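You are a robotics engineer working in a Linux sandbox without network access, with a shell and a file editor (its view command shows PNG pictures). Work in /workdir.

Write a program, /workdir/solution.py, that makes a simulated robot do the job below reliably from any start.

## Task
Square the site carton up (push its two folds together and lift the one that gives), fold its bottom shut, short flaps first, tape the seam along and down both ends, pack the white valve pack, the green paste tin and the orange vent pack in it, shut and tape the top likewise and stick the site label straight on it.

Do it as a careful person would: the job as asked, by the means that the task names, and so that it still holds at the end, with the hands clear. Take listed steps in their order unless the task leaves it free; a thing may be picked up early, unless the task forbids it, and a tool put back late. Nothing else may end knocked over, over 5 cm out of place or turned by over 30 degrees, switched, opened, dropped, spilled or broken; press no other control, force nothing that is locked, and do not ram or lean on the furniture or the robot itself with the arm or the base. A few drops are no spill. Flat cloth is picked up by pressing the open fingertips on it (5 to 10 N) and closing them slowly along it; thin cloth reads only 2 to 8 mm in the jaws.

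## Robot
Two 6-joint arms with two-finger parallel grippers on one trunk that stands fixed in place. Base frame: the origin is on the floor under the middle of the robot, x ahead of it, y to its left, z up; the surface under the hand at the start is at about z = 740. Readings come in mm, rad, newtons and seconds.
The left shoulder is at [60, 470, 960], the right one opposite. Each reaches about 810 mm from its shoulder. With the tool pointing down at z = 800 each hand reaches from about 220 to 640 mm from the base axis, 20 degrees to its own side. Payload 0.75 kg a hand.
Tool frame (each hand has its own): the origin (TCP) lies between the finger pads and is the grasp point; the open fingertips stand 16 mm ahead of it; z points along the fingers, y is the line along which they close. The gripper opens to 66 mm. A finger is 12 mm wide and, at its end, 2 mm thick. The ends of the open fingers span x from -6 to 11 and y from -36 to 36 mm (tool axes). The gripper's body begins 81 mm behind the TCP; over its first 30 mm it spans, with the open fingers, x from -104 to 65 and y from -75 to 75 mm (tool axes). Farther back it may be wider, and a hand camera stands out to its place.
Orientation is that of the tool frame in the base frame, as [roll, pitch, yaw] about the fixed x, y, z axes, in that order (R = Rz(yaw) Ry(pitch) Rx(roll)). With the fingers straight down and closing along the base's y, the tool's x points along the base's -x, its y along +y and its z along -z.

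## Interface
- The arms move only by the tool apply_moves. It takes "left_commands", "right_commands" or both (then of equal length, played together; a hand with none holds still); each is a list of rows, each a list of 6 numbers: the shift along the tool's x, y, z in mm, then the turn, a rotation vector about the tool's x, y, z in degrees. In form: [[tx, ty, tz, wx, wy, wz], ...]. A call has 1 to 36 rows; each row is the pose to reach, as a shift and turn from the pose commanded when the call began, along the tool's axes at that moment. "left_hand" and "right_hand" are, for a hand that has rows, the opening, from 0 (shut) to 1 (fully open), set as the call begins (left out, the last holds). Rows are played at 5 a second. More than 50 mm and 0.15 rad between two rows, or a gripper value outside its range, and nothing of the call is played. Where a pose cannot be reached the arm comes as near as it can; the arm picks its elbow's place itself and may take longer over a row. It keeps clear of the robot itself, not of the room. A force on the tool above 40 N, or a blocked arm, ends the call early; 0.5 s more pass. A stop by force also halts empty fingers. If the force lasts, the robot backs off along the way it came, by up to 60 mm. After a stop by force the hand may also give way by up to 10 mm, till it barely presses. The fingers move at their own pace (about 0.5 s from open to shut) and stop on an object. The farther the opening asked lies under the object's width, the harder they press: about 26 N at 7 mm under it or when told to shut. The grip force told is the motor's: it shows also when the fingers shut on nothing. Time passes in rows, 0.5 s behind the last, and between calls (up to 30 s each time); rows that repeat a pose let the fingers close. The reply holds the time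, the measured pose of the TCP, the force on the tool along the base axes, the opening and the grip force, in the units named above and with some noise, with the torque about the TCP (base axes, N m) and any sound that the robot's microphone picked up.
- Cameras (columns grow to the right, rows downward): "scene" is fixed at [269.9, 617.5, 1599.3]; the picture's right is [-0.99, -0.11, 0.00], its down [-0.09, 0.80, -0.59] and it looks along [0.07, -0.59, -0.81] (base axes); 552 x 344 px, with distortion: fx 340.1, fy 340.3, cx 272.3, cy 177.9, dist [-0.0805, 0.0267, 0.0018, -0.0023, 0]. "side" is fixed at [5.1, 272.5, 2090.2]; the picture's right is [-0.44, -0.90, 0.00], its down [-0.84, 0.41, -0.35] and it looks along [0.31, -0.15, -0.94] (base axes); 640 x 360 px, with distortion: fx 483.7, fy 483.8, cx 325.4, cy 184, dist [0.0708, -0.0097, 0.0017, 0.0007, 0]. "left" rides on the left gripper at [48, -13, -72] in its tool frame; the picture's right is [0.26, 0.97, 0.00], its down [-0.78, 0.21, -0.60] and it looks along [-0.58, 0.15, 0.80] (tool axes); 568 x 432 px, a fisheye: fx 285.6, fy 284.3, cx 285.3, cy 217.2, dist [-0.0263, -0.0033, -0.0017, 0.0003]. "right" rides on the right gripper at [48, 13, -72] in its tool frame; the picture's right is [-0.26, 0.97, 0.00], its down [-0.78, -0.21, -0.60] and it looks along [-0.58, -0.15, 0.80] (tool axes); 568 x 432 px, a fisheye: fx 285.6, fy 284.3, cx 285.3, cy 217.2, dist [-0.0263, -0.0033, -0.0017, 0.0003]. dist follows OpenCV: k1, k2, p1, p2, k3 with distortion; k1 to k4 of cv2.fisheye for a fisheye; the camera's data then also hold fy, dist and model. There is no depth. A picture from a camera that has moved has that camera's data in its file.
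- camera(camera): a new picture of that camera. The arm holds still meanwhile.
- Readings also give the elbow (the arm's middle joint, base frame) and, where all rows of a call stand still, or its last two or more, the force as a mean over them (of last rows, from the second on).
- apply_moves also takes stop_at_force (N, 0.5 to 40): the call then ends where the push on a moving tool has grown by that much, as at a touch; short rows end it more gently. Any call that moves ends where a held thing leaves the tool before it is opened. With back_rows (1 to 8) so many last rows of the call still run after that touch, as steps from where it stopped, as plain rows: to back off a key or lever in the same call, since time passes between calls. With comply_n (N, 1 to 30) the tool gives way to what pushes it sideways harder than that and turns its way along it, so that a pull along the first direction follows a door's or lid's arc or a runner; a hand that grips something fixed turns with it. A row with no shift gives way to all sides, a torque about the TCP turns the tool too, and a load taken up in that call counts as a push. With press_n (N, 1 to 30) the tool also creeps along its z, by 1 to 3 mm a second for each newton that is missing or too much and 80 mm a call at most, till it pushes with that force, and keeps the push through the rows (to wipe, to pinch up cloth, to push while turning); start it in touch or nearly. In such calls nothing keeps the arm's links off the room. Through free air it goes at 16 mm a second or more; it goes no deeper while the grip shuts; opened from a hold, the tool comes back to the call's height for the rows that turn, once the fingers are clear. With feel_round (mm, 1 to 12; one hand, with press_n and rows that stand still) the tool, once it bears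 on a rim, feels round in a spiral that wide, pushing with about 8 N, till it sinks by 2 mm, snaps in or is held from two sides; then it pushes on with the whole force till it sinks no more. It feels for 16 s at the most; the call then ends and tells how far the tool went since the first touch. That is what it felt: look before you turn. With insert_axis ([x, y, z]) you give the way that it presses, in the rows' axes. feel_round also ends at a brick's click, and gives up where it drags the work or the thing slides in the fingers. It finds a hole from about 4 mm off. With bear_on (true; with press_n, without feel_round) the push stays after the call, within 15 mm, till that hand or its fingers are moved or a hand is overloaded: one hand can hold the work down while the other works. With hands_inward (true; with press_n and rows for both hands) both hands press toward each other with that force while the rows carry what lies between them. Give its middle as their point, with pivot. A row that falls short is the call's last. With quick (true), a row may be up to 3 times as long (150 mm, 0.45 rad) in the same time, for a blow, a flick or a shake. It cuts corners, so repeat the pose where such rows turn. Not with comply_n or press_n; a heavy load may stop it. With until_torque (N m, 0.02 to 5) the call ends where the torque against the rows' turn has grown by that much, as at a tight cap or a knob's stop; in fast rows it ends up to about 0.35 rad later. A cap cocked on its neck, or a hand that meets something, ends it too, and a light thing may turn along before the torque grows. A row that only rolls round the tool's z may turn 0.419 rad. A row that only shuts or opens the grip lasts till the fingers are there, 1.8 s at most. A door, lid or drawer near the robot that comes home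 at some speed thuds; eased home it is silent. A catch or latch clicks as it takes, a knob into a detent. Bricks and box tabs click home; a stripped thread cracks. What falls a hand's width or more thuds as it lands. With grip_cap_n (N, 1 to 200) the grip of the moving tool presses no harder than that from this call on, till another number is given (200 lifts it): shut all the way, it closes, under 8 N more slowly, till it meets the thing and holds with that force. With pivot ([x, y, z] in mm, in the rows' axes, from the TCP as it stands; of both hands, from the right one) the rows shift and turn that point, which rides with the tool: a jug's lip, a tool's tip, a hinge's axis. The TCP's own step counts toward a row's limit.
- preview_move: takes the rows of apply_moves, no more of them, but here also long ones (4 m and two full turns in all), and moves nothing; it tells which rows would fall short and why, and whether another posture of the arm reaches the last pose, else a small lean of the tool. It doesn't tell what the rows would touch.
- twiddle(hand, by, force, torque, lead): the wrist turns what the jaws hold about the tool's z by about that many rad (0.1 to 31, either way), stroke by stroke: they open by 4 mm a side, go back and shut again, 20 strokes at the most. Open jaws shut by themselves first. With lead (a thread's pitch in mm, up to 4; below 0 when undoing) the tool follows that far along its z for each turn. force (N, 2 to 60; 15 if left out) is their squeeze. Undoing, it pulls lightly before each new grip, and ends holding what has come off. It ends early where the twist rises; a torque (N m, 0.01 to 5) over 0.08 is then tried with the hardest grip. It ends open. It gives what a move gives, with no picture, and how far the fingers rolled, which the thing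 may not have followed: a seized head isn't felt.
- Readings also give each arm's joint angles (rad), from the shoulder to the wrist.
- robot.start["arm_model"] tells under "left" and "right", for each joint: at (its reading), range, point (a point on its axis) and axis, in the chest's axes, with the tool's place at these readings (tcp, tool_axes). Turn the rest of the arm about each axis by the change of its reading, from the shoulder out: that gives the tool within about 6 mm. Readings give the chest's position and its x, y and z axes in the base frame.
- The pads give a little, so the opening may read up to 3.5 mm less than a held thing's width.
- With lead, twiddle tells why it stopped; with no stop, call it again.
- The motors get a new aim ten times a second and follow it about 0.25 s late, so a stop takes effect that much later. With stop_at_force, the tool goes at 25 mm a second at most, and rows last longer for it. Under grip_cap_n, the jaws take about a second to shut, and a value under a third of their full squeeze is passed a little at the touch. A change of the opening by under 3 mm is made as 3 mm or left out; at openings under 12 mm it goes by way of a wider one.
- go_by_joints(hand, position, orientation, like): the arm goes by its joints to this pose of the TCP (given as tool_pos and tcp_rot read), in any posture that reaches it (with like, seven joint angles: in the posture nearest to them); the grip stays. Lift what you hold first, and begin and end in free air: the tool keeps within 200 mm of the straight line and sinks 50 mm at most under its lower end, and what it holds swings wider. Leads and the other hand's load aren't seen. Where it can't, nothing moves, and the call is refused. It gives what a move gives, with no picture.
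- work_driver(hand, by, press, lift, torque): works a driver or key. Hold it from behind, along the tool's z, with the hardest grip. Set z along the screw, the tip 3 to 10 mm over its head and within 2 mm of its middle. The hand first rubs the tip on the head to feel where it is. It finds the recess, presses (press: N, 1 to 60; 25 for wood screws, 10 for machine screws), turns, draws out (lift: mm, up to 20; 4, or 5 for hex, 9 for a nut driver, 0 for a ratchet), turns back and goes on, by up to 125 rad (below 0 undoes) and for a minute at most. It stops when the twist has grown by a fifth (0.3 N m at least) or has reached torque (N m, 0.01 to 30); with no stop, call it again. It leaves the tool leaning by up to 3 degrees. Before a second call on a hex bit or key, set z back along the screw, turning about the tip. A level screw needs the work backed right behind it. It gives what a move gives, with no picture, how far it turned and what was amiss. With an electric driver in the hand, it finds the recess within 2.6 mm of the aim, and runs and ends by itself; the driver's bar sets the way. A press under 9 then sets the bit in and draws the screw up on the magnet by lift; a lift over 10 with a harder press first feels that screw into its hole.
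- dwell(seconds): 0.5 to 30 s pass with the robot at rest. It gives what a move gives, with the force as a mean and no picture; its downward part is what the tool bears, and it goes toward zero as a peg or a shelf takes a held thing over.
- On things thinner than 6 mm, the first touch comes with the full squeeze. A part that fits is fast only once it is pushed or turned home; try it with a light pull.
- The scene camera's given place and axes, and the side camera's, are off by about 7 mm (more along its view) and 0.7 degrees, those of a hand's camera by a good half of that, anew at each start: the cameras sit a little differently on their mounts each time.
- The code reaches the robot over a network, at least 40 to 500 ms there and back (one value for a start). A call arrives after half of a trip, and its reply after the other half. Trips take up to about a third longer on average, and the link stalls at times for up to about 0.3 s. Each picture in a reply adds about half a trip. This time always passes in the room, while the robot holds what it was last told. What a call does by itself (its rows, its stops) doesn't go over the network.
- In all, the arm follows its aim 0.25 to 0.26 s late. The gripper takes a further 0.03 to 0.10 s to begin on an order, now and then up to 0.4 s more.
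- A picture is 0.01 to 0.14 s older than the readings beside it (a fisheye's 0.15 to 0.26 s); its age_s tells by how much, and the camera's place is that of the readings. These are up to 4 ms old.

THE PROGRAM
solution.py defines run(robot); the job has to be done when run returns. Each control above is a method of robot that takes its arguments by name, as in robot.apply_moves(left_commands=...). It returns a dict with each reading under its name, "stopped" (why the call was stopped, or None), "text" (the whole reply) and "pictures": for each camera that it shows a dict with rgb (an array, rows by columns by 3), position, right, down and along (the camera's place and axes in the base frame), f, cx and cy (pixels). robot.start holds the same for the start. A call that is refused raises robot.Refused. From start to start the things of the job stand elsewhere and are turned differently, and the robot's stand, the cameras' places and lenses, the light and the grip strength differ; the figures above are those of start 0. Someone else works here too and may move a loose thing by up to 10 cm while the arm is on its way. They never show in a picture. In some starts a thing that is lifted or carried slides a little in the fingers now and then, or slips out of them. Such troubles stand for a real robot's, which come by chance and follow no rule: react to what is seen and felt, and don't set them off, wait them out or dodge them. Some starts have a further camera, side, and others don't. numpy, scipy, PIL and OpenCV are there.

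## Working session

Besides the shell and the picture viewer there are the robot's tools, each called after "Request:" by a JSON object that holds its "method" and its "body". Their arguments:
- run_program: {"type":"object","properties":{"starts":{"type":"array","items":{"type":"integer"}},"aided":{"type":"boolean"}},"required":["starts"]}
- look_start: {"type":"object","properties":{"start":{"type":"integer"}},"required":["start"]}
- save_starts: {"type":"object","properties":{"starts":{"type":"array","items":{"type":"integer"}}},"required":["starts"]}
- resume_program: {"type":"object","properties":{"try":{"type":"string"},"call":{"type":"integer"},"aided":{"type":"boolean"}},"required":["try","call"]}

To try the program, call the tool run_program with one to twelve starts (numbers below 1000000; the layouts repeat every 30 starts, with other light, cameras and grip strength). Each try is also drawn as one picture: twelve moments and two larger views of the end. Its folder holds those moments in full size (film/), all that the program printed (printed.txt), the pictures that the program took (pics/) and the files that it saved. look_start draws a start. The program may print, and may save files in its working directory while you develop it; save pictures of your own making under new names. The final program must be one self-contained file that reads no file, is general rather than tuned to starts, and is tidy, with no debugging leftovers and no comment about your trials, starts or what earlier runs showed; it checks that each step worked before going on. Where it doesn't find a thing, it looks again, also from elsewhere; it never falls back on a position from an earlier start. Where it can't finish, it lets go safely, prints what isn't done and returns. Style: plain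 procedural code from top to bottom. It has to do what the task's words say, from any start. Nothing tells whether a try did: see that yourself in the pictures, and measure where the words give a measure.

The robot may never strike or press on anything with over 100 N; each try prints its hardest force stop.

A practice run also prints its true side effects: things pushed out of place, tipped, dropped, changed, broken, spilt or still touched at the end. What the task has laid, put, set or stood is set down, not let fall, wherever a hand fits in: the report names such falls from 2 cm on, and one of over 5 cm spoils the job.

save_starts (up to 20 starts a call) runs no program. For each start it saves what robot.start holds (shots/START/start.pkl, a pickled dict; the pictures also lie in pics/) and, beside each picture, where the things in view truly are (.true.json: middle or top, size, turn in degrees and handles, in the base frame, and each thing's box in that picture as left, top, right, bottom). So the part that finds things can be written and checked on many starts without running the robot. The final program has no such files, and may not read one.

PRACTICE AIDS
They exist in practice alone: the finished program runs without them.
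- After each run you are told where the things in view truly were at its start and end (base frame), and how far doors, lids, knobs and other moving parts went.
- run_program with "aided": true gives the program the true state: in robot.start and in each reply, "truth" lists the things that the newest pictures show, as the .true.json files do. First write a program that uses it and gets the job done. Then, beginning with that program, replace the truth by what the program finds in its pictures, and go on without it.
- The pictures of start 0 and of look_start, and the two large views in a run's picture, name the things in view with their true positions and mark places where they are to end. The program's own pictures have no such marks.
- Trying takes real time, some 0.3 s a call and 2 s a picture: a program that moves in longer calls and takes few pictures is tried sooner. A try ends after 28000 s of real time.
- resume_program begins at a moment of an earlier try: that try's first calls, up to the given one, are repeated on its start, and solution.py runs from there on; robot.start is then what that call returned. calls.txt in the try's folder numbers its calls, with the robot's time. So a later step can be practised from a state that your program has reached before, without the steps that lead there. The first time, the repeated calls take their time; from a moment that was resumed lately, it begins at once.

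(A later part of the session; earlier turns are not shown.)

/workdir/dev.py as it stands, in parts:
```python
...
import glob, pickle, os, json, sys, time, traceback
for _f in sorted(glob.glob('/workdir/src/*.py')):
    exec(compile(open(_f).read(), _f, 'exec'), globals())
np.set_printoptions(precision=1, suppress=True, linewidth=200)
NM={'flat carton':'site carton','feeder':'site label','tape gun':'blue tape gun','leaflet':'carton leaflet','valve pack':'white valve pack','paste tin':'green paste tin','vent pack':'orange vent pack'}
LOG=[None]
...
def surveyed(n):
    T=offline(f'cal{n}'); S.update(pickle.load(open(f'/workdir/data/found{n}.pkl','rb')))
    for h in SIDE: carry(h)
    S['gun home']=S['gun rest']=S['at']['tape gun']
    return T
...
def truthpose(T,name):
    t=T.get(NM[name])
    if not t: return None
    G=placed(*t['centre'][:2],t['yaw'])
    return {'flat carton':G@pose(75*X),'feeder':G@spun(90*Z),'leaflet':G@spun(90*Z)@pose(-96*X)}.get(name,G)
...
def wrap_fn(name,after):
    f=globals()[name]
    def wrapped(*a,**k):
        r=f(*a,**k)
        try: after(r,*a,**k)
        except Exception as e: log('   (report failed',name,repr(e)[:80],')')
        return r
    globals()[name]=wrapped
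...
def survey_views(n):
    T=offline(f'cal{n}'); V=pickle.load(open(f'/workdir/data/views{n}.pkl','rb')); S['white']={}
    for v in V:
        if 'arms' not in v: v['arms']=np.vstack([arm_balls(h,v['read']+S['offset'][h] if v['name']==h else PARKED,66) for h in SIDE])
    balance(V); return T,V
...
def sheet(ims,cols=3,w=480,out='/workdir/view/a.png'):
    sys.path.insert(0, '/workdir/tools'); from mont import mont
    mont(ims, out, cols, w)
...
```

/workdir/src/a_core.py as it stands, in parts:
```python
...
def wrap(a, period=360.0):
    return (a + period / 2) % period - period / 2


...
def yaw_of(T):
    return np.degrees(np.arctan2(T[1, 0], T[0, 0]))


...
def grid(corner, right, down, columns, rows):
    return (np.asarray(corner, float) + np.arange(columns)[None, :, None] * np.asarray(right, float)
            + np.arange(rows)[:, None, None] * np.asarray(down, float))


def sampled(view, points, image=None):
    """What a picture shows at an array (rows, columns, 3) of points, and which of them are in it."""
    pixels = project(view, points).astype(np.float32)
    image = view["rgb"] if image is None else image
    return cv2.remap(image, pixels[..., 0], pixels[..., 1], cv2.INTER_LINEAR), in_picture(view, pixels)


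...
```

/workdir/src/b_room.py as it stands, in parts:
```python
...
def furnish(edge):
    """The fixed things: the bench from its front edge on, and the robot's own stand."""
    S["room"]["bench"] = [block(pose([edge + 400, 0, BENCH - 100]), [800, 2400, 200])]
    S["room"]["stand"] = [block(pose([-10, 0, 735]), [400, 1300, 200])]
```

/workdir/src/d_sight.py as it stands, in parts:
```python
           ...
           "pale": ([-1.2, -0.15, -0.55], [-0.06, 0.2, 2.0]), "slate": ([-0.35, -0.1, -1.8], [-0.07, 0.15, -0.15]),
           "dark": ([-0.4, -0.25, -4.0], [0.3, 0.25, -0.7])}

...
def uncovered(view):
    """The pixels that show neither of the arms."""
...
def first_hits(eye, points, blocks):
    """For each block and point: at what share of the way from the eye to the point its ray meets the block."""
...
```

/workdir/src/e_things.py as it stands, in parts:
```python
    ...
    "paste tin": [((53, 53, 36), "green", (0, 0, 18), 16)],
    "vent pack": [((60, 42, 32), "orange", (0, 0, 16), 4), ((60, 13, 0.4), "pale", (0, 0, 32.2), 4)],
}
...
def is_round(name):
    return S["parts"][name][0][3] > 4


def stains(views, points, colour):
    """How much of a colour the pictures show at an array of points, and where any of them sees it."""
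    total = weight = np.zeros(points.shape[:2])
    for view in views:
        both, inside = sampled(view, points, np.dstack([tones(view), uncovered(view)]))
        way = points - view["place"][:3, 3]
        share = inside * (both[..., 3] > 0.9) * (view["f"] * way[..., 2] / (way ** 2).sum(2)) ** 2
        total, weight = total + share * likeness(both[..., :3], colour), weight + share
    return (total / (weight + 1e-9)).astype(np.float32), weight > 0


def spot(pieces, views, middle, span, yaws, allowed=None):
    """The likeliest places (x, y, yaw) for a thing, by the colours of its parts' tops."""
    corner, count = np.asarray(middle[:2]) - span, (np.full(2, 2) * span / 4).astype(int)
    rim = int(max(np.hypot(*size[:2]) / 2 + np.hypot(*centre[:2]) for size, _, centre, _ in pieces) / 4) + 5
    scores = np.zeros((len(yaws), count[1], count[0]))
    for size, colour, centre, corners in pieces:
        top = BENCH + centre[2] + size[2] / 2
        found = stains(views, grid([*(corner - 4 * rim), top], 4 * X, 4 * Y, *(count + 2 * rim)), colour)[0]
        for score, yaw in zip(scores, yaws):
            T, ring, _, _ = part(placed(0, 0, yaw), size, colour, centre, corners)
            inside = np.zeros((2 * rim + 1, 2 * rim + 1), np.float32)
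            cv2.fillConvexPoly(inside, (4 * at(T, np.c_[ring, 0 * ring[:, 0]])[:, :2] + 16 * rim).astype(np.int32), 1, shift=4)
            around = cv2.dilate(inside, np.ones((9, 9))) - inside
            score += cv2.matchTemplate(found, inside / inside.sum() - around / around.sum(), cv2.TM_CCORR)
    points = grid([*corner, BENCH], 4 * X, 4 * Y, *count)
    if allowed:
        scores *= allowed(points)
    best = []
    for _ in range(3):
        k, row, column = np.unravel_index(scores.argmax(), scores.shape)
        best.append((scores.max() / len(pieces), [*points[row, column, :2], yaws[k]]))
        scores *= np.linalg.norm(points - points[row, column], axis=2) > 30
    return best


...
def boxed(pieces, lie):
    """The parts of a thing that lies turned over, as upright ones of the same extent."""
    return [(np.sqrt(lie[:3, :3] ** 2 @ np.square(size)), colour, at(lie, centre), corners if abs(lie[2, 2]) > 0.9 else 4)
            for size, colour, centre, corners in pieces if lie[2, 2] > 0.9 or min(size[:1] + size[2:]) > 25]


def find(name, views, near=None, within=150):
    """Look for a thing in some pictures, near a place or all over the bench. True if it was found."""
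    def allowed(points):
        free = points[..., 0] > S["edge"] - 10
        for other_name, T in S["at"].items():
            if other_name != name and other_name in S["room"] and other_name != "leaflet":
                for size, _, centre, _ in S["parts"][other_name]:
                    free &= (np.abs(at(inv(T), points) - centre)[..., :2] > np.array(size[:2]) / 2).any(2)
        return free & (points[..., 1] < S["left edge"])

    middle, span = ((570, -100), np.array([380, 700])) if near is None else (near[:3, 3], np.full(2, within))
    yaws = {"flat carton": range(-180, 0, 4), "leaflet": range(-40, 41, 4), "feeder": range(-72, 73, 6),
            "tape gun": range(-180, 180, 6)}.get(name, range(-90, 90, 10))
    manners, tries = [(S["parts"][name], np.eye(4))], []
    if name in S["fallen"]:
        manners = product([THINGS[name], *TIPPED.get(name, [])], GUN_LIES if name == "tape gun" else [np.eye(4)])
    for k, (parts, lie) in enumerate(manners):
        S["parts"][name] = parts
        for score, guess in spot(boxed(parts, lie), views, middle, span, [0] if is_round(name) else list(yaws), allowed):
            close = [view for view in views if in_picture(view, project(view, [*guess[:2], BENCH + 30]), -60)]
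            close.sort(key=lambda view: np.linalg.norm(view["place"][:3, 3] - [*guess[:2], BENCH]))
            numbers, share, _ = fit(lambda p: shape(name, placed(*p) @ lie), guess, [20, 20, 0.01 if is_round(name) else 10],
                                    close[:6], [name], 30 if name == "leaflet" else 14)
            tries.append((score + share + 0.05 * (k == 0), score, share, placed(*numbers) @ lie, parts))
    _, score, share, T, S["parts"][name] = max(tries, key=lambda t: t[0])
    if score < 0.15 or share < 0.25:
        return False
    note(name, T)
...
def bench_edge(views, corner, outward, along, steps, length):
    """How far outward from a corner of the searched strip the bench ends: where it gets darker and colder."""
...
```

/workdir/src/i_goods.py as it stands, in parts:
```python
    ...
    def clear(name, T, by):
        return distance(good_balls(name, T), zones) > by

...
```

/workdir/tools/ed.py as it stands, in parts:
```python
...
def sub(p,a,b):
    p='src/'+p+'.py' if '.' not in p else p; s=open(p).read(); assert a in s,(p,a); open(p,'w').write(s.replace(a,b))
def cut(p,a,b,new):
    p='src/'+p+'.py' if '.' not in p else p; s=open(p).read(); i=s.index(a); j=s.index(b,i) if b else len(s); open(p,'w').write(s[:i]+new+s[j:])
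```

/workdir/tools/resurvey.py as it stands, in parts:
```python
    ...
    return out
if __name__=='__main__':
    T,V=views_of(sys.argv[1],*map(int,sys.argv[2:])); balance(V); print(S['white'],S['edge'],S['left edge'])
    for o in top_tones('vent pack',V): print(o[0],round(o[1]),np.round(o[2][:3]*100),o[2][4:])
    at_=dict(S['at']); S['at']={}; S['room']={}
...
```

```bash
cd /workdir && cat > tools/findall.py <<'E'
import sys; sys.path.insert(0,'/workdir')
import dev
from dev import *
NEW=[1022, 1005, 1007, 1027, 1011, 1004, 1006, 1020, 1008, 1014, 1019, 34]
C=[]; F=[]
wrap_fn('spot',lambda r,*a,**k:C.extend(r)); wrap_fn('fit',lambda r,*a,**k:F.append(r))
if __name__=='__main__':
  a=sys.argv[1:]; ns=NEW if a==['new'] else [*range(30),*NEW][int(a[1])::2] if a[0]=='half' else map(int,a)
  for n in ns:
    T,V=survey_views(n); H=[v for v in V if v['name'] in SIDE]; S['at']={}; S['room']={}; S['fixed']={}; t0=time.time()
    S['edge']=420-bench_edge(H,(420,-550),-X,Y,85,900); S['left edge']=280+bench_edge(H,(S['edge']+20,280),Y,X,130,400); furnish(S['edge'])
    s=f"{n:4d} {S['edge']:.0f} {S['left edge']:.0f}"; E=[]
    for name in THINGS:
        C.clear(); F.clear(); ok=dev.find(name,H); G=truthpose(T,name)
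        if G is None: s+=' |   ?   '; continue
        good=[np.hypot(*(f[0][:2]-G[:2,3]))<16 for f in F]; tot=[c[0]+f[1] for c,f in zip(C,F)]
        b=max(range(len(F)),key=lambda k:tot[k]+9*good[k]); false=max([t for t,g in zip(tot,good) if not g],default=0)
        s+=' |%2.0f %2.0f %3.0f'%(min(99,C[b][0]*100),min(99,F[b][1]*100),(tot[b]-false)*100) if good[b] else ' |  LOST  '
        E.append(np.r_[(S['at'][name]-G)[:2,3],wrap(yaw_of(S['at'][name])-yaw_of(G),180)*(name!='paste tin')] if ok else np.full(3,np.nan))
        if not ok: s+=' MISSING'
    E=np.array(E); c=np.nanmedian(E,0)
    s+=' dev %.1f yaw %.1f'%(np.nanmax(np.hypot(*(E-c)[:,:2].T)),np.nanmax(abs(E[:,2])))
    print(s,flush=True)
    pickle.dump({k:S[k] for k in('at','room','edge','left edge','fixed','white')},open(f'/workdir/data/found{n}.pkl','wb'))
E
mkdir -p data/found_old && cp data/found*.pkl data/found_old/; export OMP_NUM_THREADS=1; (python3 tools/findall.py half 0 > /tmp/f0 & python3 tools/findall.py half 1 > /tmp/f1; wait); sort -n /tmp/f0 /tmp/f1
```

```text
   0 194 548 |94 67  50 |56 79  65 |50 62  45 |40 83 123 |78 64  93 |74 83 124 |32 64  60 dev 3.9 yaw 0.6
   1 200 456 |86 65  42 |57 84  64 |60 70  54 |48 81 128 |87 55  70 |76 90 140 |48 74  89 dev 8.5 yaw 1.0
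   2 238 446 |94 72  57 |58 87  68 |56 69  57 |40 89  50 |68 91  85 |79 85 148 |37 70  67 dev 4.8 yaw 1.4
   3 244 602 |92 65  50 |54 95  94 |51 58  39 |   ?    |77 86  91 |83 96 148 |31 81  80 dev 3.2 yaw 2.2
   4 238 494 |94 74  50 |58 91  73 |51 62  53 |48 87 135 |54 94  71 |79 86 149 |33 81  88 dev 4.6 yaw 0.9
   5 244 504 |94 74  51 |53 91  59 |63 76  67 |30 85 115 |63 83 104 |71 82 121 |34 74  67 dev 6.9 yaw 2.5
   6 292 356 |95 68  51 |48 88  81 |56 69  61 |45 83  47 |78 79  58 |75 94 150 |42 81  94 dev 8.3 yaw 1.6
   7 248 498 |89 64  38 |60 86  60 |56 63  42 |47 83  44 |70 87  80 |74 76 116 |34 73  77 dev 3.3 yaw 1.1
   8 340 446 |93 67  51 |44 95  70 |56 74  63 |42 69  21 |77 73  77 |83 78 130 |38 68  85 dev 4.5 yaw 0.9
   9 296 350 |89 71  51 |50 95  88 |62 66  60 |45 79 124 |70 90  87 |72 83 124 |34 82  77 dev 3.5 yaw 1.0
  10 296 546 |91 69  47 |59 91  73 |55 73  62 |   ?    |73 82  82 |67 75 106 |29 67  74 dev 2.4 yaw 0.8
  11 206 494 |86 69  48 |59 85  61 |59 60  48 |37 81 118 |73 79  96 |71 92 124 |29 57  60 dev 4.8 yaw 1.4
  12 290 452 |91 68  53 |56 95  68 |62 73  70 |   ?    |63 83  53 |80 89 157 |35 83  88 dev 3.1 yaw 0.3
  13 292 356 |94 70  53 |51 74  83 |56 78  61 |36 84  40 |66 90  83 |71 78 122 |33 70  65 dev 6.0 yaw 0.8
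  14 248 500 |94 69  54 |60 86  69 |48 68  53 |49 89 138 |68 92  86 |76 78 136 |30 65  65 dev 7.4 yaw 0.8
  15 242 554 |93 65  49 |53 90  83 |52 70  53 |46 87 133 |78 84  65 |70 91 131 |32 79  79 dev 10.5 yaw 1.8
  16 242 402 |94 61  42 |56 84  63 |52 67  34 |46 83  20 |84 78  83 |70 79 112 |37 69  73 dev 3.3 yaw 0.6
  17 296 456 |93 67  51 |53 96  63 |55 70  61 |   ?    |59 76  62 |69 86 154 |31 74  76 dev 4.8 yaw 0.7
  18 238 500 |91 73  56 |59 86  68 |53 64  44 |   ?    |57 76  58 |84 81 140 |41 90 106 dev 2.3 yaw 0.6
  19 238 446 |91 69  52 |57 90  67 |58 67  59 |   ?    |55 87  52 |76 84 130 |38 79  84 dev 3.5 yaw 1.2
  20 292 350 |94 68  48 |50 83  76 |59 66  67 |46 80 126 |78 92 104 |79 89 146 |35 72  75 dev 2.7 yaw 0.8
  21 290 350 |93 67  53 |49 76  77 |58 72  63 |46 84 130 |79 74  92 |82 83 142 |39 82  82 dev 2.8 yaw 1.2
  22 292 596 |90 69  56 |54 88  74 |41 60  45 |44 93 138 |57 71  54 |77 85 143 |35 79  78 dev 4.2 yaw 0.8
  23 344 440 |90 66  46 |54 92  83 |61 83  73 |34 68  -8 |75 73  74 |78 92 149 |31 76  80 dev 10.5 yaw 1.3
  24 286 500 |94 78  53 |57 97  67 |55 74  66 |38 83 121 |69 83  84 |68 83 129 |38 72  83 dev 5.0 yaw 0.6
  25 290 450 |91 66  46 |55 96  64 |56 70  61 |   ?    |74 81  53 |69 77 127 |42 72  84 dev 2.7 yaw 1.1
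  26 236 404 |92 61  44 |45 81  75 |53 64  26 |42 77  24 |54 75  42 |79 84 149 |35 78  79 dev 6.1 yaw 0.7
  27 296 446 |94 73  54 |52 95 100 |59 77  70 |47 86 133 |77 81  68 |77 94 141 |41 80  84 dev 3.3 yaw 0.3
  28 244 498 |92 76  61 |55 85  63 |59 74  70 |46 87  26 |76 77  72 |68 87 124 |39 66  74 dev 3.8 yaw 0.7
  29 206 498 |89 67  38 |54 84  61 |50 55  49 |41 81 122 |50 86  92 |74 75 113 |33 80  70 dev 4.3 yaw 0.8
  34 242 494 |94 75  51 |61 87  69 |54 59  55 |   ?    |  LOST   |80 82 141 |  LOST   MISSING dev 655.4 yaw 63.0
1004 244 500 |95 73  57 |60 90  71 |55 73  49 |42 85 127 |69 82 106 |77 80 139 |31 71  76 dev 6.9 yaw 1.0
1005 242 558 |92 67  55 |42 81  69 |50 71  49 |42 83  24 |82 83  92 |44 71  93 |31 54  47 dev 10.9 yaw 2.0
1006 242 402 |94 61  44 |60 83  64 |45 64  28 |45 84  46 |77 81  74 |74 77 136 |43 73  88 dev 3.3 yaw 0.5
1007 296 456 |93 72  58 |55 95  65 |56 73  45 |   ?    |65 80  47 |68 85 118 |37 79  73 dev 3.7 yaw 0.7
1008 238 500 |91 74  56 |54 87  65 |52 63  39 |   ?    |71 74  68 |83 74 131 |32 64  61 dev 2.4 yaw 0.4
1011 290 354 |91 64  51 |33 70  69 |57 77  65 |35 80  25 |81 71  67 |80 79 138 |32 60  55 dev 4.4 yaw 0.9
1014 286 500 |94 72  46 |48 94  69 |58 76  65 |37 84 121 |79 72  79 |68 79 121 |39 68  77 dev 4.5 yaw 0.4
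1019 202 498 |89 65  39 |56 82  59 |52 68  40 |41 93  75 |45 83  62 |73 69 109 |35 68  68 dev 3.9 yaw 1.1
1020 194 548 |92 68  46 |58 79  67 |48 57  40 |41 90 130 |69 74  62 |75 84 118 |30 65  68 dev 4.0 yaw 1.2
1022 238 446 |88 69  50 |38 84  65 |53 67  58 |40 84 124 |79 64  68 |58 84 117 |25 57  37 dev 4.9 yaw 1.4
1027 244 498 |88 72  44 |50 90  59 |61 72  61 |44 86  48 |80 66  76 |74 71 145 |31 51  55 dev 5.9 yaw 0.5
```

```bash
cd /workdir && cat tools/ed.py; grep -n '"pale"\|stains(\|spot(' src/*.py | grep -v "^src/e_things"; cat src/h_look.py
```

```text
import os; os.chdir('/workdir')
def sub(p,a,b):
    p='src/'+p+'.py' if '.' not in p else p; s=open(p).read(); assert a in s,(p,a); open(p,'w').write(s.replace(a,b))
def cut(p,a,b,new):
    p='src/'+p+'.py' if '.' not in p else p; s=open(p).read(); i=s.index(a); j=s.index(b,i) if b else len(s); open(p,'w').write(s[:i]+new+s[j:])
src/d_sight.py:9:           "pale": ([-1.2, -0.15, -0.55], [-0.06, 0.2, 2.0]), "slate": ([-0.35, -0.1, -1.8], [-0.07, 0.15, -0.15]),
src/h_look.py:106:    places = spot(slices, views, K[:3, 3], np.full(2, 170), list(yaw_of(K) + np.arange(-48, 49, 8)))
src/l_pack.py:14:    score = spot(THINGS[name][:1], views, K[:3, 3], np.full(2, 130), list(yaw_of(K) + np.arange(-90, 90, 15)),
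src/l_pack.py:76:    if stains([look(L)], at(S["at"]["feeder"], grid([-20, -30, 75], 5 * X, 5 * Y, 15, 13)), "white")[0].mean() > 0.6:


# ---------------------------------------------------------------- looking again

def aimed(hand, target, way, roll):
    """The tool pose whose camera sees a point past the fingers, at the end of a way from it."""
    rotation = axes(way, x=-Z) @ turn(roll * Z) @ turn(17 * Y)
    return pose(target - way - rotation @ S["mount"][hand][:3, 3], rotation)


def first_sight(hand, poses):
    """A list with one picture, from the first of some poses that has room; an empty one if none has."""
    beside = arm_balls(other(hand), S["aim"][other(hand)])
    rating, (T,) = choose(lambda T: margin(hand, [T], beside=beside), ((T,) for T in poses), 35)
    if rating < 10:
        return []
    travel(hand, T, grip={hand: 66})
    return [look(hand)]


def peer(hand, target, away=380.0, bearing=0.0):
    """Look at a point from some way off; the bearing counts from the arm's own."""
    heading = bearing + np.degrees(np.arctan2(*(target - SHOULDER[hand][:3, 3])[1::-1]))
    options = product((0, 60, 130), (0, 20, -20, 40, -40), (55, 45, 65, 35), (0, 50, -50))
    return first_sight(hand, (aimed(hand, target, (away + farther) * turn((heading + aside) * Z) @ turn(slope * Y) @ X, roll)
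                              for farther, aside, slope, roll in options))


def see(name, hands=(L, R)):
    """Find a thing anew, near where it last was: first from close by, then from farther off and from other sides."""
    for away, bearing in ((300, 0), (420, 35), (480, -35)):
        target = at(S["at"][name], 30 * Z)
        views = [view for hand in hands for view in peer(hand, target, away + 100 * (name == "flat carton"), bearing)]
        if views and find(name, views, S["at"][name], 150 if away < 450 else 300):
            return S["at"][name]
    raise Trouble(f"the {name} was not found again")


def search(name):
    """Look for a thing that has fallen: round the place where it fell, and then all along the bench."""
    fell = S["at"][name]
    for target in [fell[:3, 3]] + [np.array([S["edge"] + 190, y, BENCH]) for y in
                                   sorted(range(-650, 500, 280), key=lambda y: abs(y - fell[1, 3]))]:
        hands = [hand for hand in SIDE if abs(target[1] - SHOULDER[hand][1, 3]) < 750]
        views = [view for hand in hands for bearing in (-25, 25) for view in peer(hand, target, 450, bearing)]
        if views and find(name, views, pose(target), 260):
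            views += [view for hand in hands for view in peer(hand, at(S["at"][name], 30 * Z), 320)]
            if find(name, views, S["at"][name], 80):
                return S["at"][name]
    raise Trouble(f"the {name} has fallen and was not found again")


def still_there(name, hand):
    """Whether a last look from close by shows a thing where it was seen; small differences are taken over."""
    T = S["at"][name]
    numbers, share, _ = fit(lambda p: shape(name, placed(*p)), [*T[:2, 3], yaw_of(T)],
                            [5, 5, 0.01 if is_round(name) else 3], [look(hand)], [name], 8, 8)
    if share < 0.35 or np.hypot(*(numbers[:2] - T[:2, 3])) > 12:
        return False
    note(name, placed(*numbers))
    return True


def note_carton(box):
    S["carton"], S["room"]["carton"] = box, as_blocks(carton_parts(box))
    return box


def fit_carton(box, views, play_mm=15.0, flaps=(10, 10, 10, 10)):
    """Fit the carton to some pictures, where it may have moved by some mm and its upper flaps by some degrees."""
    K = shifted(box["K"], (BENCH - min(T[2, 3] - np.abs(T[2, :3]) @ half for T, _, half, _ in carton_parts(box))) * Z)
    flaps = np.where(box["upper"] == 90, 0, flaps)

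    def varied(p):
        shear = box["shear"] + p[4]
        sink = 75 * (cosd(shear) - cosd(box["shear"])) * (K[2, 2] < 0.5)
        return carton(shifted(turned(K, K[:3, 3], p[3] * Z), p[:3] + sink * Z), box["upper"] + p[5:9] * (flaps > 0), box["lower"] + p[9:], shear)

    loose = np.where(box["lower"] < 60, 6.0, 0.01)
    spread = [play_mm, play_mm, 1.0, play_mm / 2, 8.0 if loose.min() > 1 else 0.01, *np.maximum(flaps, 1e-6), *loose]
    numbers, share, _ = fit(lambda p: carton_parts(varied(p)), np.zeros(13), spread, views, CARTON, play_mm)
    return varied(numbers), share


def swing_flaps(box, views):
    """The carton with each upper flap at the angle, out of all, at which the pictures show its rims best."""
    def evidence(side, angle):
        parts = carton_parts(dict(box, upper=np.where(np.arange(4) == side, angle, box["upper"])))
        rims = [rim_profiles(parts, view, things, 3, 10, 3 * side + 1) for view in views]
        return sum((rim["score"].max(1) - np.where(rim["free"], 0.3, 0.15)).sum() for rim in rims if rim)

    box, things = dict(box, upper=box["upper"].copy()), room(("bench", "stand", *CARTON))
    for side in (BACK, FRONT, FAR, NEAR):
        score, angle = max((evidence(side, angle), angle) for angle in range(-30, 88, 3))
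        if score > evidence(side, box["upper"][side]) + 2:
            box["upper"][side] = angle
    return box


def sweep_for_carton(box, views):
    """Fits of the carton that start from the likeliest places around where it last was."""
    K, lies = box["K"], box["K"][2, 2] < 0.5
    size = (LENGTH, 2 * STILTS) if lies else (LENGTH, WIDTH)
    top = WIDTH * np.array([-sind(box["shear"]), 0, cosd(box["shear"])]) if lies else (K[2, 3] - BENCH + 50) * Z
    slices = [((*size, 1), "card", share * top - top[0] / 2 * X, 4) for share in (0, 0.5, 1)]
    places = spot(slices, views, K[:3, 3], np.full(2, 170), list(yaw_of(K) + np.arange(-48, 49, 8)))
    return [fit_carton(dict(box, K=shifted(turned(K, K[:3, 3], (yaw - yaw_of(K)) * Z), np.r_[x, y, K[2, 3]] - K[:3, 3])), views, 30)
            for _, (x, y, yaw) in places]


def best_fit(fits):
    return max(fits, key=lambda found: found[1])


def see_carton(box, moving=(L, R), play_mm=15.0, flaps=(10, 10, 10, 10), others=()):
    """Look at the carton, which should be about as given, or else like one of some others.

    The hands that are not moving look from where they are."""
    note_carton(box)
    for bearing in (0, 30, -30):
        views = [view for hand in SIDE for view in (peer(hand, box["K"][:3, 3], 400, bearing * SIDE[hand])
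                                                    if hand in moving else [look(hand)])]
        seen, share = best_fit(fit_carton(guess, views, play_mm, flaps) for guess in (box, *others))
        for guess in (box, *others):
            if share < 0.78:
                tries = [(seen, share), fit_carton(guess, views, 35, flaps)] + sweep_for_carton(guess, views) * (len(moving) == 2)
                seen, share = fit_carton(best_fit(tries)[0], views, 10, flaps)
        if seen["K"][2, 2] > 0.5 and max(seen["upper"][[BACK, FRONT]]) < 40:
            seen, share = best_fit([(seen, share - 0.01), fit_carton(swing_flaps(seen, views), views, 10, flaps)])
        if share > 0.62:
            return note_carton(seen)
    raise Trouble("the carton does not look as it should")
```

```bash
cd /workdir && cat src/l_pack.py; sed -n 1,75p src/f_poses.py
```

```text
# ---------------------------------------------------------------- packing

def plan_taking(name, T):
    return choose(lambda heading: rate_grip(R, name, T, packing_grip(name, heading)), product(headings(name)))


def seen_inside(name):
    """Whether a look into the open carton from above shows a good in it."""
    K = S["carton"]["K"]
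    views = first_sight(R, (aimed(R, at(K, [0, 15, -HEIGHT / 2]), away * turn(heading * Z) @ turn(slope * Y) @ X, roll)
                            for away, slope, heading, roll in product((300, 340), (84, 76), (35, 10, 60), (0, 30, -30))))
    score = spot(THINGS[name][:1], views, K[:3, 3], np.full(2, 130), list(yaw_of(K) + np.arange(-90, 90, 15)),
                 lambda points: (np.abs(at(inv(K), points)[..., :2]) < [95, 60]).all(2))[0][0]
    return score > 0.17


def pack(name):
    """Bring a good within the right hand's reach, and set it on the carton's floor."""
    def handy(T):
        return plan_taking(name, T)[0] > 14

    if name in S["packed"]:
        return
    S["work"] = plan_packing(MOVABLE)
    place_carton(lambda K: 99 if np.hypot(*(K - S["work"])[:2, 3]) < 15 and abs(yaw_of(K) - yaw_of(S["work"])) < 6 else 0)
    for _ in range(5):
        rating, (heading,) = plan_taking(name, see(name))
        if rating > 6:
            break
        if not (move_good(name, handy) or shove_good(name) or move_good(name, handy, -6)):
            raise Trouble(f"the {name} cannot be brought within reach")
    take_good(R, name, packing_grip(name, heading))
    box = S["carton"]
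    inward, outward = stowing(box["K"], name, 38 * (sind(box["upper"][NEAR]) - sind(box["upper"][FAR])))
    travel(R, inward[0], then=inward, speed=150)
    settle({R: inward[0]})
    check_hold()
    follow({R: inward[1:3]}, 60)
    settle({R: inward[2]})
    follow({R: inward[3:4]}, 40)
    follow({R: inward[4:]}, 25, push={R: -1.5 * Z})
    check_hold()
    release()
    del S["room"][name]
    S["packed"].add(name)
    follow({R: outward}, 60)
    if not seen_inside(name):
        S["doubts"].append(f"the {name} was let go in the carton but not seen there")


# ---------------------------------------------------------------- the label

def check_label():
    """Measure how the label lies on the carton's top."""
    views = [view for hand in SIDE for view in peer(hand, at(S["carton"]["K"], HEIGHT / 2 * Z), 320)]
    K = note_carton(fit_carton(S["carton"], views)[0])["K"]
    place, share, _ = fit(lambda p: [part(K @ placed(*p, HEIGHT / 2), (114, 76, 1), "white")], [0, 32, 0], [20, 20, 10], views, CARTON, 20)
    print(f"Label: {place[2]:.1f} degrees askew")
    if share < 0.4 or abs(place[2]) > 6:
        S["doubts"].append("the label was not seen to lie straight on the carton")


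def stick_label():
    """Peel the label off the feeder, lay it on the carton's top beside the seam and dab it down."""
    K = place_carton(lambda K: plan_label(K)[0])["K"]
    see("feeder", (L,))
    (skew,) = plan_label(K)[1]
    travel(L, peeling(skew)[0], grip={L: 24})
    settle({L: peeling(skew)[0]}, 1)
    follow({L: peeling(skew)[1:2]}, 30)
    settle({L: peeling(skew)[1]}, 1)
    set_grip(L, 0, 4, grip_cap_n=200)
    follow({L: peeling(skew)[2:]}, 30)
    if stains([look(L)], at(S["at"]["feeder"], grid([-20, -30, 75], 5 * X, 5 * Y, 15, 13)), "white")[0].mean() > 0.6:
        raise Trouble("the label has stayed on the feeder")
    carry(L, lattice([0, 15, 25], [-35, 0, 35], [30, 70, 110], 10))
    travel(L, laying(K, -28, 80, skew), speed=130)
    settle({L: laying(K, -28, 80, skew)})
    follow({L: [laying(K, x, height, skew) for x, height in ((-28, 50), (-36, 35), (-42, 18), (-44, 6))]}, 25)
    carry(L)

    def dab(x, y, rise=0.0):
        return K @ tip_at([x, 34 + y, HEIGHT / 2 + 1 + rise], axes([0, 0.2, -1], x=-Y))

    press_down(R, dab(25, 0), 6, 0)
    set_grip(L, 7)
    follow({L: [laying(K, -74, 6, skew)]}, 20)
    follow({L: [laying(K, -104, 30, skew)]}, 40)
    travel(L, PARKED, grip={L: 66})
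    for x, y in ((0, 0), (-38, 0), (-42, 24), (0, 26), (42, 24), (42, -24), (0, -26), (-42, -24)):
        ease_off(R, 14)
        follow({R: [dab(x, y, 14)]}, 80)
        follow({R: [dab(x, y)]}, 40, push={R: 0 * Z})
        bear({R: -8 * Z})
    ease_off(R, 60)
    check_label()


# ---------------------------------------------------------------- the hands' poses at the carton

def at_fold(point, tilt, lean, sense, y):
    """Fingers that point toward +x by a tilt and toward -y by a lean, with the lower corner of a tip's edge at y leading, at a point."""
    rotation = turn(-np.sign(tilt) * lean / 2 * Z) @ turn(-lean * X) @ axes([sind(tilt), 0, -cosd(tilt)], x=-sense * Y)
    corners = [rotation @ [x, y * np.sign(rotation[0, 1] * tilt), 16] for x in (-3, 9)]
    return pose(point - min(corners, key=lambda corner: corner[2]), rotation)


def stop_finger(B, lean, sense, back=0.0):
    """The shut left fingers on the bench, against the carton's left fold."""
    return B @ at_fold([-110 - back, 0, 2.8 * cosd(lean)], 35, lean, sense, 2.5)


def fold_line(angle):
    return np.array([110 + 150 * cosd(angle), 0, BOARD + 150 * sind(angle)])


def fold_push(B, angle, back=0.0, rise=0.0):
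    """The right fingers, 24 mm apart, with the lower tip on the line of the right fold."""
    return B @ at_fold(fold_line(angle) + [back, 0, rise], -min(25 + angle / 3, 45), 0, 1, -12)


def fold_fork(B, angle, back=0.0):
    """The right fingers, 24 mm apart, astride the raised right fold."""
    tilt = min(50, 90 - angle / 2)
    depth = 24 * sind(tilt) - BOARD
    under = (BOARD - depth * cosd(angle)) / sind(max(angle, 90 - tilt))
    return B @ at_fold(fold_line(angle) + [under + back * cosd(angle / 2), 0, back * sind(angle / 2) - depth], -tilt, 0, 1, -12)


def deep_pinch(box, side, along, lean, sense, short=0.0, pitch=0.0):
    """The fingers astride an upper flap and down to the wall under it, or short of that by some mm."""
    rotation = turn(pitch * X) @ axes([-sense * sind(lean), 0, -cosd(lean)], y=sense * Y)
    tip = [along + short * sense * sind(lean), 0, FLAP - 87 + 0.4 * abs(lean - 10) + short]
    return hinge(box, side) @ tip_at(tip, rotation)


def finger_on(box, side, angle, tilt, width, reach=52.0):
    """The right hand with its outer fingertip on the outside of a flap, and its body leaning inward by a tilt."""
    lean, sense, along = {NEAR: (-13, -1, -30), FAR: (13, 1, 30), FRONT: (0, 1, 10)}[side]
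    rotation = turn(-tilt * X) @ axes([sind(lean), 0, -cosd(lean)], y=sense * Y)
    point = turn(-angle * X) @ [along, -BOARD / 2, reach]
    return hinge(box, side) @ tip_at(point + rotation[:, 1] * sense * width / 2, rotation)


def end_pinch(box, angle, slope, sense):
    """The left hand on the near end of the back flap."""
    return flap(box, BACK, angle) @ tip_at([78, 0, 55], axes([-cosd(slope), 0, -sind(slope)], y=sense * Y))


def wedge(box, height):
    """The open right fingers between the tips of the short flaps."""
    return box["K"] @ tip_at([0, 5, 47 + height], axes([0, sind(2), -cosd(2)], x=-Y))


def on_top(K, x, y, heading, tilt, camera_up, height=0.0):
    """Fingertips side by side on the shut carton's top; the tool points along a heading, tilted from upright."""
    way = np.array([cosd(heading), sind(heading), 0])
    return K @ tip_at([x, y, HEIGHT / 2 + 5 * sind(tilt) + height], axes(way * sind(tilt) - Z * cosd(tilt), x=camera_up * way))


def gun_grip(slant):
    """The tool in the gun's frame, on its handle and slanted toward its nose."""
    return pose([-58, -18, 23], axes([sind(slant), 0, -cosd(slant)], x=X))


GUN_GRIP = gun_grip(45)
ROLLER = np.array([141.0, -50, 29])
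GUN_BALLS = np.vstack([lattice(np.linspace(-142, -30, 7), [-18], [29], 12), lattice([141], [-50], [15, 29, 43], 12.5),
                       lattice([100, 120], [-30], [13, 29, 45], 12),
                       [[34 + 40 * cosd(a), 8 + 40 * sind(a), z, 15] for a in range(0, 360, 30) for z in (19, 39)]])
```

```bash
cd /workdir && cat > /tmp/e.py <<'E'
import sys; sys.path.insert(0,'/workdir/tools')
from ed import *
sub('e_things','''        found = stains(views, grid([*(corner - 4 * rim), top], 4 * X, 4 * Y, *(count + 2 * rim)), colour)[0]
''','''        points = grid([*(corner - 4 * rim), top], 4 * X, 4 * Y, *(count + 2 * rim))
        found = stains(views, points, colour)[0] * allowed(points)
''')
sub('e_things','yaws, allowed=None):','yaws, allowed=lambda points: True, places=3):')
sub('e_things','''    if allowed:
        scores *= allowed(points)
    best = []
    for _ in range(3):''','''    scores *= allowed(points)
    best = []
    for _ in range(places):''')
sub('e_things','((60, 13, 0.4), "pale"','((60, 13, 0.4), "cream"')
sub('d_sight','''"dark": ([-0.4, -0.25, -4.0], [0.3, 0.25, -0.7])}''','''"dark": ([-0.4, -0.25, -4.0], [0.3, 0.25, -0.7]), "cream": ([-0.3, -0.12, -0.3], [0.2, 0.15, 2.0])}''')
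cut('e_things','''            if other_name != name and other_name in S["room"] and other_name != "leaflet":''','''        return free & (points''','''            if other_name == "leaflet" != name:
                free &= (np.abs(at(inv(T), points) - 250 * X)[..., :2] > [255, 225]).any(2)
            elif other_name != name and other_name in S["room"]:
                for size, _, centre, _ in S["parts"][other_name]:
                    free &= (np.abs(at(inv(T), points) - centre)[..., :2] > np.array(size[:2]) / 2).any(2)
''')
sub('e_things','''        for score, guess in spot(boxed(parts, lie), views, middle, span, [0] if is_round(name) else list(yaws), allowed):
''','''        for score, guess in spot(boxed(parts, lie), views, middle, span, [0] if is_round(name) else list(yaws), allowed,
                                 5 if near is None else 3):
''')
E
python3 /tmp/e.py; export OMP_NUM_THREADS=1; (python3 tools/findall.py half 0 > /tmp/f0 & python3 tools/findall.py half 1 > /tmp/f1; wait); sort -n /tmp/f0 /tmp/f1 | cut -c1-5,34-200
```

```text
   0 5 |50 62  45 |40 83  44 |78 64  71 |74 83 124 |35 71  77 dev 4.0 yaw 0.6
   1 4 |60 70  54 |48 81  26 |87 55  70 |76 90 140 |39 75  76 dev 8.5 yaw 1.0
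   2 8 |57 69  57 |40 89  27 |68 91  78 |79 85 148 |40 74  80 dev 4.8 yaw 1.4
   3 4 |51 58  57 |   ?    |77 86  85 |83 96 158 |30 77  72 dev 3.2 yaw 1.9
   4 3 |51 62  53 |48 87  35 |66 93  82 |79 86 139 |32 80  83 dev 4.6 yaw 0.9
   5 9 |63 76  67 |30 85   6 |63 83  51 |71 82 121 |39 80  88 dev 6.8 yaw 2.1
   6 1 |56 69  58 |45 83  45 |78 79  58 |75 94 150 |45 82  93 dev 8.6 yaw 1.6
   7 0 |56 63  56 |47 83  29 |70 87  72 |74 76 116 |42 78  88 dev 3.2 yaw 1.1
   8 0 |56 74  63 |42 69  21 |77 73  41 |83 78 130 |33 64  61 dev 4.5 yaw 0.9
   9 0 |63 66  60 |45 79  20 |70 90  65 |72 83 124 |46 80  87 dev 3.5 yaw 1.0
  10 3 |55 73  62 |   ?    |73 82  79 |67 75 106 |37 71  76 dev 2.3 yaw 0.8
  11 1 |59 60  54 |37 81  30 |73 79  79 |71 92 124 |32 59  59 dev 4.8 yaw 1.4
  12 8 |62 73  70 |   ?    |63 83  19 |80 89 155 |40 80  90 dev 3.1 yaw 0.3
  13 4 |56 78  61 |36 84  40 |66 90  40 |71 78 122 |48 83  90 dev 6.0 yaw 0.9
  14 9 |48 68  53 |49 89  42 |68 92  80 |76 78 136 |38 77  82 dev 7.4 yaw 0.8
  15 3 |52 70  53 |46 87  35 |78 84  63 |70 91 131 |41 77  82 dev 10.5 yaw 1.8
  16 3 |52 67  58 |46 83  19 |84 78  82 |70 79 112 |34 74  70 dev 3.3 yaw 0.6
  17 3 |55 70  61 |   ?    |59 76   9 |69 86 132 |37 88  90 dev 4.8 yaw 0.7
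  18 8 |53 64  53 |   ?    |57 76  60 |84 81 140 |39 87  94 dev 2.3 yaw 0.9
  19 7 |58 67  59 |   ?    |55 87  85 |76 84 130 |36 79  83 dev 3.5 yaw 1.2
  20 6 |59 66  63 |46 80  19 |78 92  84 |79 89 146 |45 77  84 dev 2.7 yaw 0.8
  21 7 |58 72  63 |46 84  39 |79 74  69 |82 83 142 |40 83  79 dev 2.8 yaw 1.2
  22 4 |41 60  46 |44 93  37 |57 71  57 |77 85 143 |43 82  88 dev 4.1 yaw 0.8
  23 3 |61 83  73 |34 68  -8 |75 73  23 |78 92 149 |41 79  68 dev 10.5 yaw 1.3
  24 7 |55 74  65 |38 83  30 |70 83  75 |68 83 129 |37 81  84 dev 4.9 yaw 0.6
  25 4 |56 70  61 |   ?    |74 81  13 |69 77 127 |34 69  67 dev 2.7 yaw 1.1
  26 4 |53 64  60 |42 77  24 |54 75  22 |79 84 147 |39 84  75 dev 6.1 yaw 0.7
  27 0 |59 77  70 |47 86  33 |77 81  40 |77 94 141 |39 81  91 dev 3.3 yaw 0.3
  28 3 |59 74  70 |46 87  14 |76 77  86 |68 87 124 |28 68  60 dev 3.8 yaw 0.7
  29 1 |51 55  49 |41 81  50 |56 86  87 |74 75 113 |40 84  91 dev 4.3 yaw 0.8
  34 9 |54 59  55 |   ?    |58 91  63 |80 82 139 |  LOST   MISSING dev 4.8 yaw 0.9
1004 1 |55 73  49 |42 85  29 |69 82  68 |77 80 139 |31 71  32 dev 6.9 yaw 1.0
1005 9 |50 71  49 |42 83  24 |82 83  72 |44 71  93 |31 54  46 dev 10.9 yaw 2.0
1006 4 |45 64  51 |45 84  22 |77 81  87 |74 77 121 |43 73  75 dev 3.3 yaw 0.5
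1007 5 |56 73  64 |   ?    |65 80  19 |68 85 118 |37 79  73 dev 3.7 yaw 0.7
1008 5 |52 63  52 |   ?    |71 74  55 |83 74 131 |32 64  54 dev 2.4 yaw 0.4
1011 9 |57 77  65 |35 80  25 |81 71  84 |80 79 138 |32 60  47 dev 4.4 yaw 0.9
1014 9 |58 76  65 |37 84  28 |79 72  92 |68 79 121 |39 68  68 dev 4.5 yaw 0.4
1019 9 |54 68  50 |41 93  75 |52 83  89 |73 69 109 |35 68  64 dev 3.9 yaw 1.1
1020 7 |48 57  41 |41 90  75 |69 74  72 |75 84 118 |30 65  62 dev 4.0 yaw 1.2
1022 5 |53 67  55 |40 84  28 |79 64  83 |58 84 117 |  LOST   MISSING dev 4.7 yaw 1.4
1027 9 |61 72  61 |44 86  32 |80 66  86 |74 71 130 |31 51  47 dev 5.9 yaw 0.5
```

```bash
cd /workdir && cat > /tmp/a.py <<'E'
import sys; sys.path.insert(0,'/workdir'); sys.path.insert(0,'/workdir/tools')
from findall import *
ims=[]
for n in (12,17,26,23,34,1022):
    T,V=survey_views(n); H=[v for v in V if v['name'] in SIDE]; S.update(pickle.load(open(f'/workdir/data/found{n}.pkl','rb')))
    for g in GOODS: S['at'].pop(g,0); S['room'].pop(g,0)
    C.clear(); F.clear(); dev.find('valve pack',H); G=truthpose(T,'valve pack')
    print(n,G[:2,3],S['edge'],S['left edge'],[(round(c[0]*100),round(f[1]*100),f[0].round()) for c,f in zip(C,F)])
    for name,h in (('valve pack',38),('vent pack',32)):
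        G=truthpose(T,name); P=at(G,grid([-70,-50,h],X*.5,Y*.5,280,200)); v=max(H,key=lambda v:(sampled(v,P,uncovered(v))[0]*sampled(v,P)[1]).mean()-np.linalg.norm(v['place'][:2,3]-G[:2,3])/2000)
        ims.append(sampled(v,P)[0][:,:,::-1].copy())
sheet(ims,6,280)
E
python3 /tmp/a.py
```

```text
12 [567. 278.] 289.5 452.5 [(63, 83, array([563., 279., -44.])), (54, 44, array([686.,  58.,  70.])), (52, 24, array([749.,  37., -92.])), (48, 6, array([ 741., -127.,  -93.])), (44, 82, array([699.,  94.,  70.]))]
17 [378.  62.] 295.5 455.5 [(59, 76, array([378.,  66., -40.])), (50, 62, array([684.,  83., -90.])), (47, 78, array([684., 123., -90.])), (47, 0, array([851.,  17.,   0.])), (36, 4, array([ 727., -111.,  -90.]))]
26 [347. 199.] 235.5 404.5 [(54, 75, array([342., 201., -64.])), (50, 57, array([648.,  26.,  85.])), (41, 0, array([917., -33.,  50.])), (41, 0, array([ 850., -755.,  -60.])), (36, 0, array([889., -47.,  31.]))]
23 [561. 268.] 343.5 440.5 [(75, 73, array([565., 259.,  18.])), (50, 75, array([750.,  95.,  79.])), (47, 22, array([526., 246.,  18.])), (44, 30, array([590., 267.,  19.])), (41, 0, array([848., 111.,  70.]))]
34 [558. 272.] 241.5 494.5 [(58, 91, array([558., 267., -89.])), (47, 6, array([ 686., -191.,  -92.])), (45, 92, array([558., 267., -89.])), (43, 12, array([685., -31.,  80.])), (43, 43, array([627., 170., -91.]))]
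1022 [422.  49.] 238.5 446.5 [(79, 64, array([420.,  43.,  22.])), (58, 0, array([814.,  36.,   0.])), (53, 0, array([ 257., -728.,   60.])), (51, 8, array([696., -65., -91.])), (51, 0, array([ 250., -694.,  -89.]))]
```

View /workdir/view/a.png

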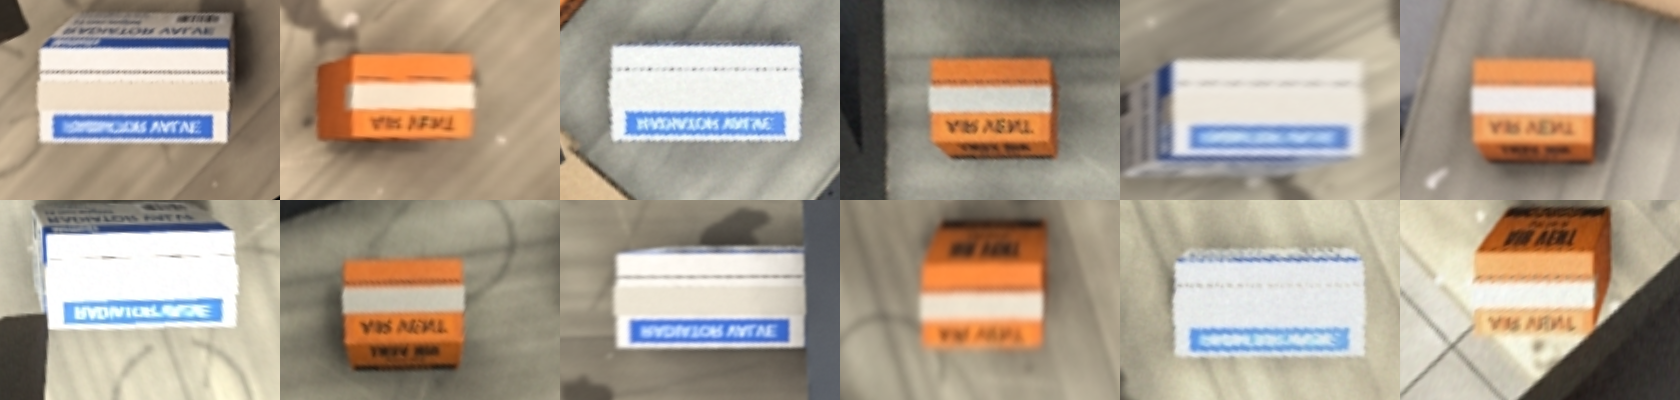

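```bash
cd /workdir && cat > /tmp/e.py <<'E'
import sys; sys.path.insert(0,'/workdir/tools')
from ed import *
sub('e_things','((60, 13, 0.4), "cream"','((60, 13, 0.4), "pale"')
sub('d_sight',''', "cream": ([-0.3, -0.12, -0.3], [0.2, 0.15, 2.0])}''','}')
sub('e_things','''def stains(views, points, colour):
    """How much of a colour the pictures show at an array of points, and where any of them sees it."""''','''def stains(views, points, colour, screens=()):
    """How much of a colour the pictures show at an array of points, as far as some blocks do not hide them."""''')
sub('e_things','''        way = points - view["place"][:3, 3]
        share =''','''        for screen in screens:
            inside &= first_hits(view["place"][:3, 3], points.reshape(-1, 3), [screen]).reshape(inside.shape) > 1
        way = points - view["place"][:3, 3]
        share =''')
sub('e_things','.astype(np.float32), weight > 0','.astype(np.float32)')
sub('e_things','stains(views, points, colour)[0] * allowed','stains(views, points, colour, screens) * allowed')
sub('l_pack','"white")[0].mean()','"white").mean()')
sub('e_things','places=3):','places=3, screens=()):')
sub('e_things','''    for size, colour, centre, corners in pieces:
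        top =''','''    weights = np.array([min(*size[:2], 21) ** 2 for size, _, _, _ in pieces])
    for weight, (size, colour, centre, corners) in zip(weights / weights.sum(), pieces):
        top =''')
sub('e_things','score += cv2.matchTemplate','score += weight * cv2.matchTemplate')
sub('e_things','scores.max() / len(pieces)','scores.max()')
sub('e_things','''5 if near is None else 3):''','''5 if near is None else 3, S["room"].get("feeder", []) if name in GOODS else []):''')
E
python3 /tmp/e.py; export OMP_NUM_THREADS=1; time (python3 tools/findall.py half 0 > /tmp/f0 & python3 tools/findall.py half 1 > /tmp/f1; wait); sort -n /tmp/f0 /tmp/f1 | cut -c1-5,46-200
```

```text
   0  |40 83  44 |78 64  71 |74 83 124 |35 64  53 dev 3.9 yaw 0.6
   1  |48 81  26 |87 55  70 |76 90 140 |45 74  94 dev 8.5 yaw 1.0
   2  |40 89  27 |68 91  78 |79 85 148 |40 70  67 dev 4.8 yaw 1.4
   3  |   ?    |77 86 106 |85 96 159 |25 77  66 dev 3.2 yaw 2.8
   4  |48 87  35 |73 93  84 |79 86 139 |34 81  67 dev 4.6 yaw 0.9
   5  |30 85   6 |64 83  76 |71 82 121 |36 74  68 dev 6.9 yaw 2.5
   6  |45 83  45 |78 79  58 |75 94 150 |44 81  68 dev 8.3 yaw 1.6
   7  |47 83  29 |70 87 102 |74 76 116 |36 73  63 dev 3.3 yaw 1.1
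   8  |42 69  21 |77 73  79 |83 78 130 |33 68  66 dev 4.5 yaw 0.9
   9  |45 79  20 |70 90  86 |72 83 124 |41 82  85 dev 3.5 yaw 1.0
  10  |   ?    |73 82  80 |67 75 106 |31 67  48 dev 2.4 yaw 0.8
  11  |37 81  30 |73 79  86 |71 92 124 |29 57  47 dev 4.8 yaw 1.4
  12  |   ?    |63 83  64 |80 89 155 |35 83  70 dev 3.1 yaw 0.3
  13  |36 84  40 |67 90  41 |71 78 122 |41 70  64 dev 6.0 yaw 0.8
  14  |49 89  42 |68 92  79 |84 78 139 |37 65  56 dev 7.4 yaw 0.8
  15  |46 87  35 |78 84  65 |70 91 131 |35 79  66 dev 10.5 yaw 1.8
  16  |46 83  19 |84 78  82 |70 79 112 |37 69  65 dev 3.3 yaw 0.6
  17  |   ?    |59 76  70 |69 86 132 |39 74  60 dev 4.8 yaw 0.7
  18  |   ?    |57 76  60 |84 81 140 |46 90  78 dev 2.3 yaw 0.9
  19  |   ?    |55 87  85 |76 84 130 |40 79  76 dev 3.5 yaw 1.2
  20  |46 80  19 |78 92  84 |79 89 146 |39 72  57 dev 2.7 yaw 0.8
  21  |46 84  39 |79 74  69 |82 83 142 |42 82  80 dev 2.8 yaw 1.2
  22  |44 93  37 |57 71  57 |77 85 143 |42 79  75 dev 4.2 yaw 0.8
  23  |34 68  -8 |75 73  74 |78 92 149 |37 35  26 dev 11.4 yaw 88.5
  24  |38 83  30 |70 83  78 |68 83 129 |43 72  71 dev 5.0 yaw 0.6
  25  |   ?    |74 81  95 |69 77 127 |41 72  68 dev 2.7 yaw 1.1
  26  |42 77  24 |54 75  87 |79 84 147 |39 77  76 dev 6.0 yaw 0.7
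  27  |47 86  33 |77 81  85 |78 94 141 |44 80  80 dev 3.3 yaw 0.3
  28  |46 87  14 |76 77  86 |68 87 124 |37 66  77 dev 3.8 yaw 0.7
  29  |41 81  50 |60 86  78 |74 75 113 |39 77  70 dev 4.3 yaw 1.0
  34  |   ?    |64 92 101 |80 82 139 |33 60  46 dev 4.3 yaw 1.2
1004  |42 85  29 |69 82  68 |84 80 136 |37 71  61 dev 6.9 yaw 1.0
1005  |42 83  24 |82 83  72 |44 71  93 |18 55  44 dev 10.9 yaw 2.0
1006  |45 84  22 |77 81  87 |75 77 122 |48 73  85 dev 3.3 yaw 0.5
1007  |   ?    |65 80  47 |68 85 118 |41 79  67 dev 3.7 yaw 0.7
1008  |   ?    |72 74  55 |83 74 130 |22 62  56 dev 2.4 yaw 0.8
1011  |35 80  25 |81 71  83 |80 79 138 |20 60  47 dev 4.4 yaw 0.9
1014  |37 84  28 |79 72  90 |68 79 121 |35 68  65 dev 4.5 yaw 0.4
1019  |41 93  75 |54 83  91 |74 69 109 |40 68  64 dev 3.9 yaw 1.7
1020  |41 90  75 |69 74  72 |75 84 118 |37 65  52 dev 4.0 yaw 1.2
1022  |40 84  28 |79 64  83 |58 84 117 |  LOST   MISSING dev 4.7 yaw 1.4
1027  |44 86  32 |80 66  86 |74 71 130 |18 51  33 dev 5.9 yaw 0.5
real	2m3.686s
user	4m2.546s
sys	0m0.475s
```

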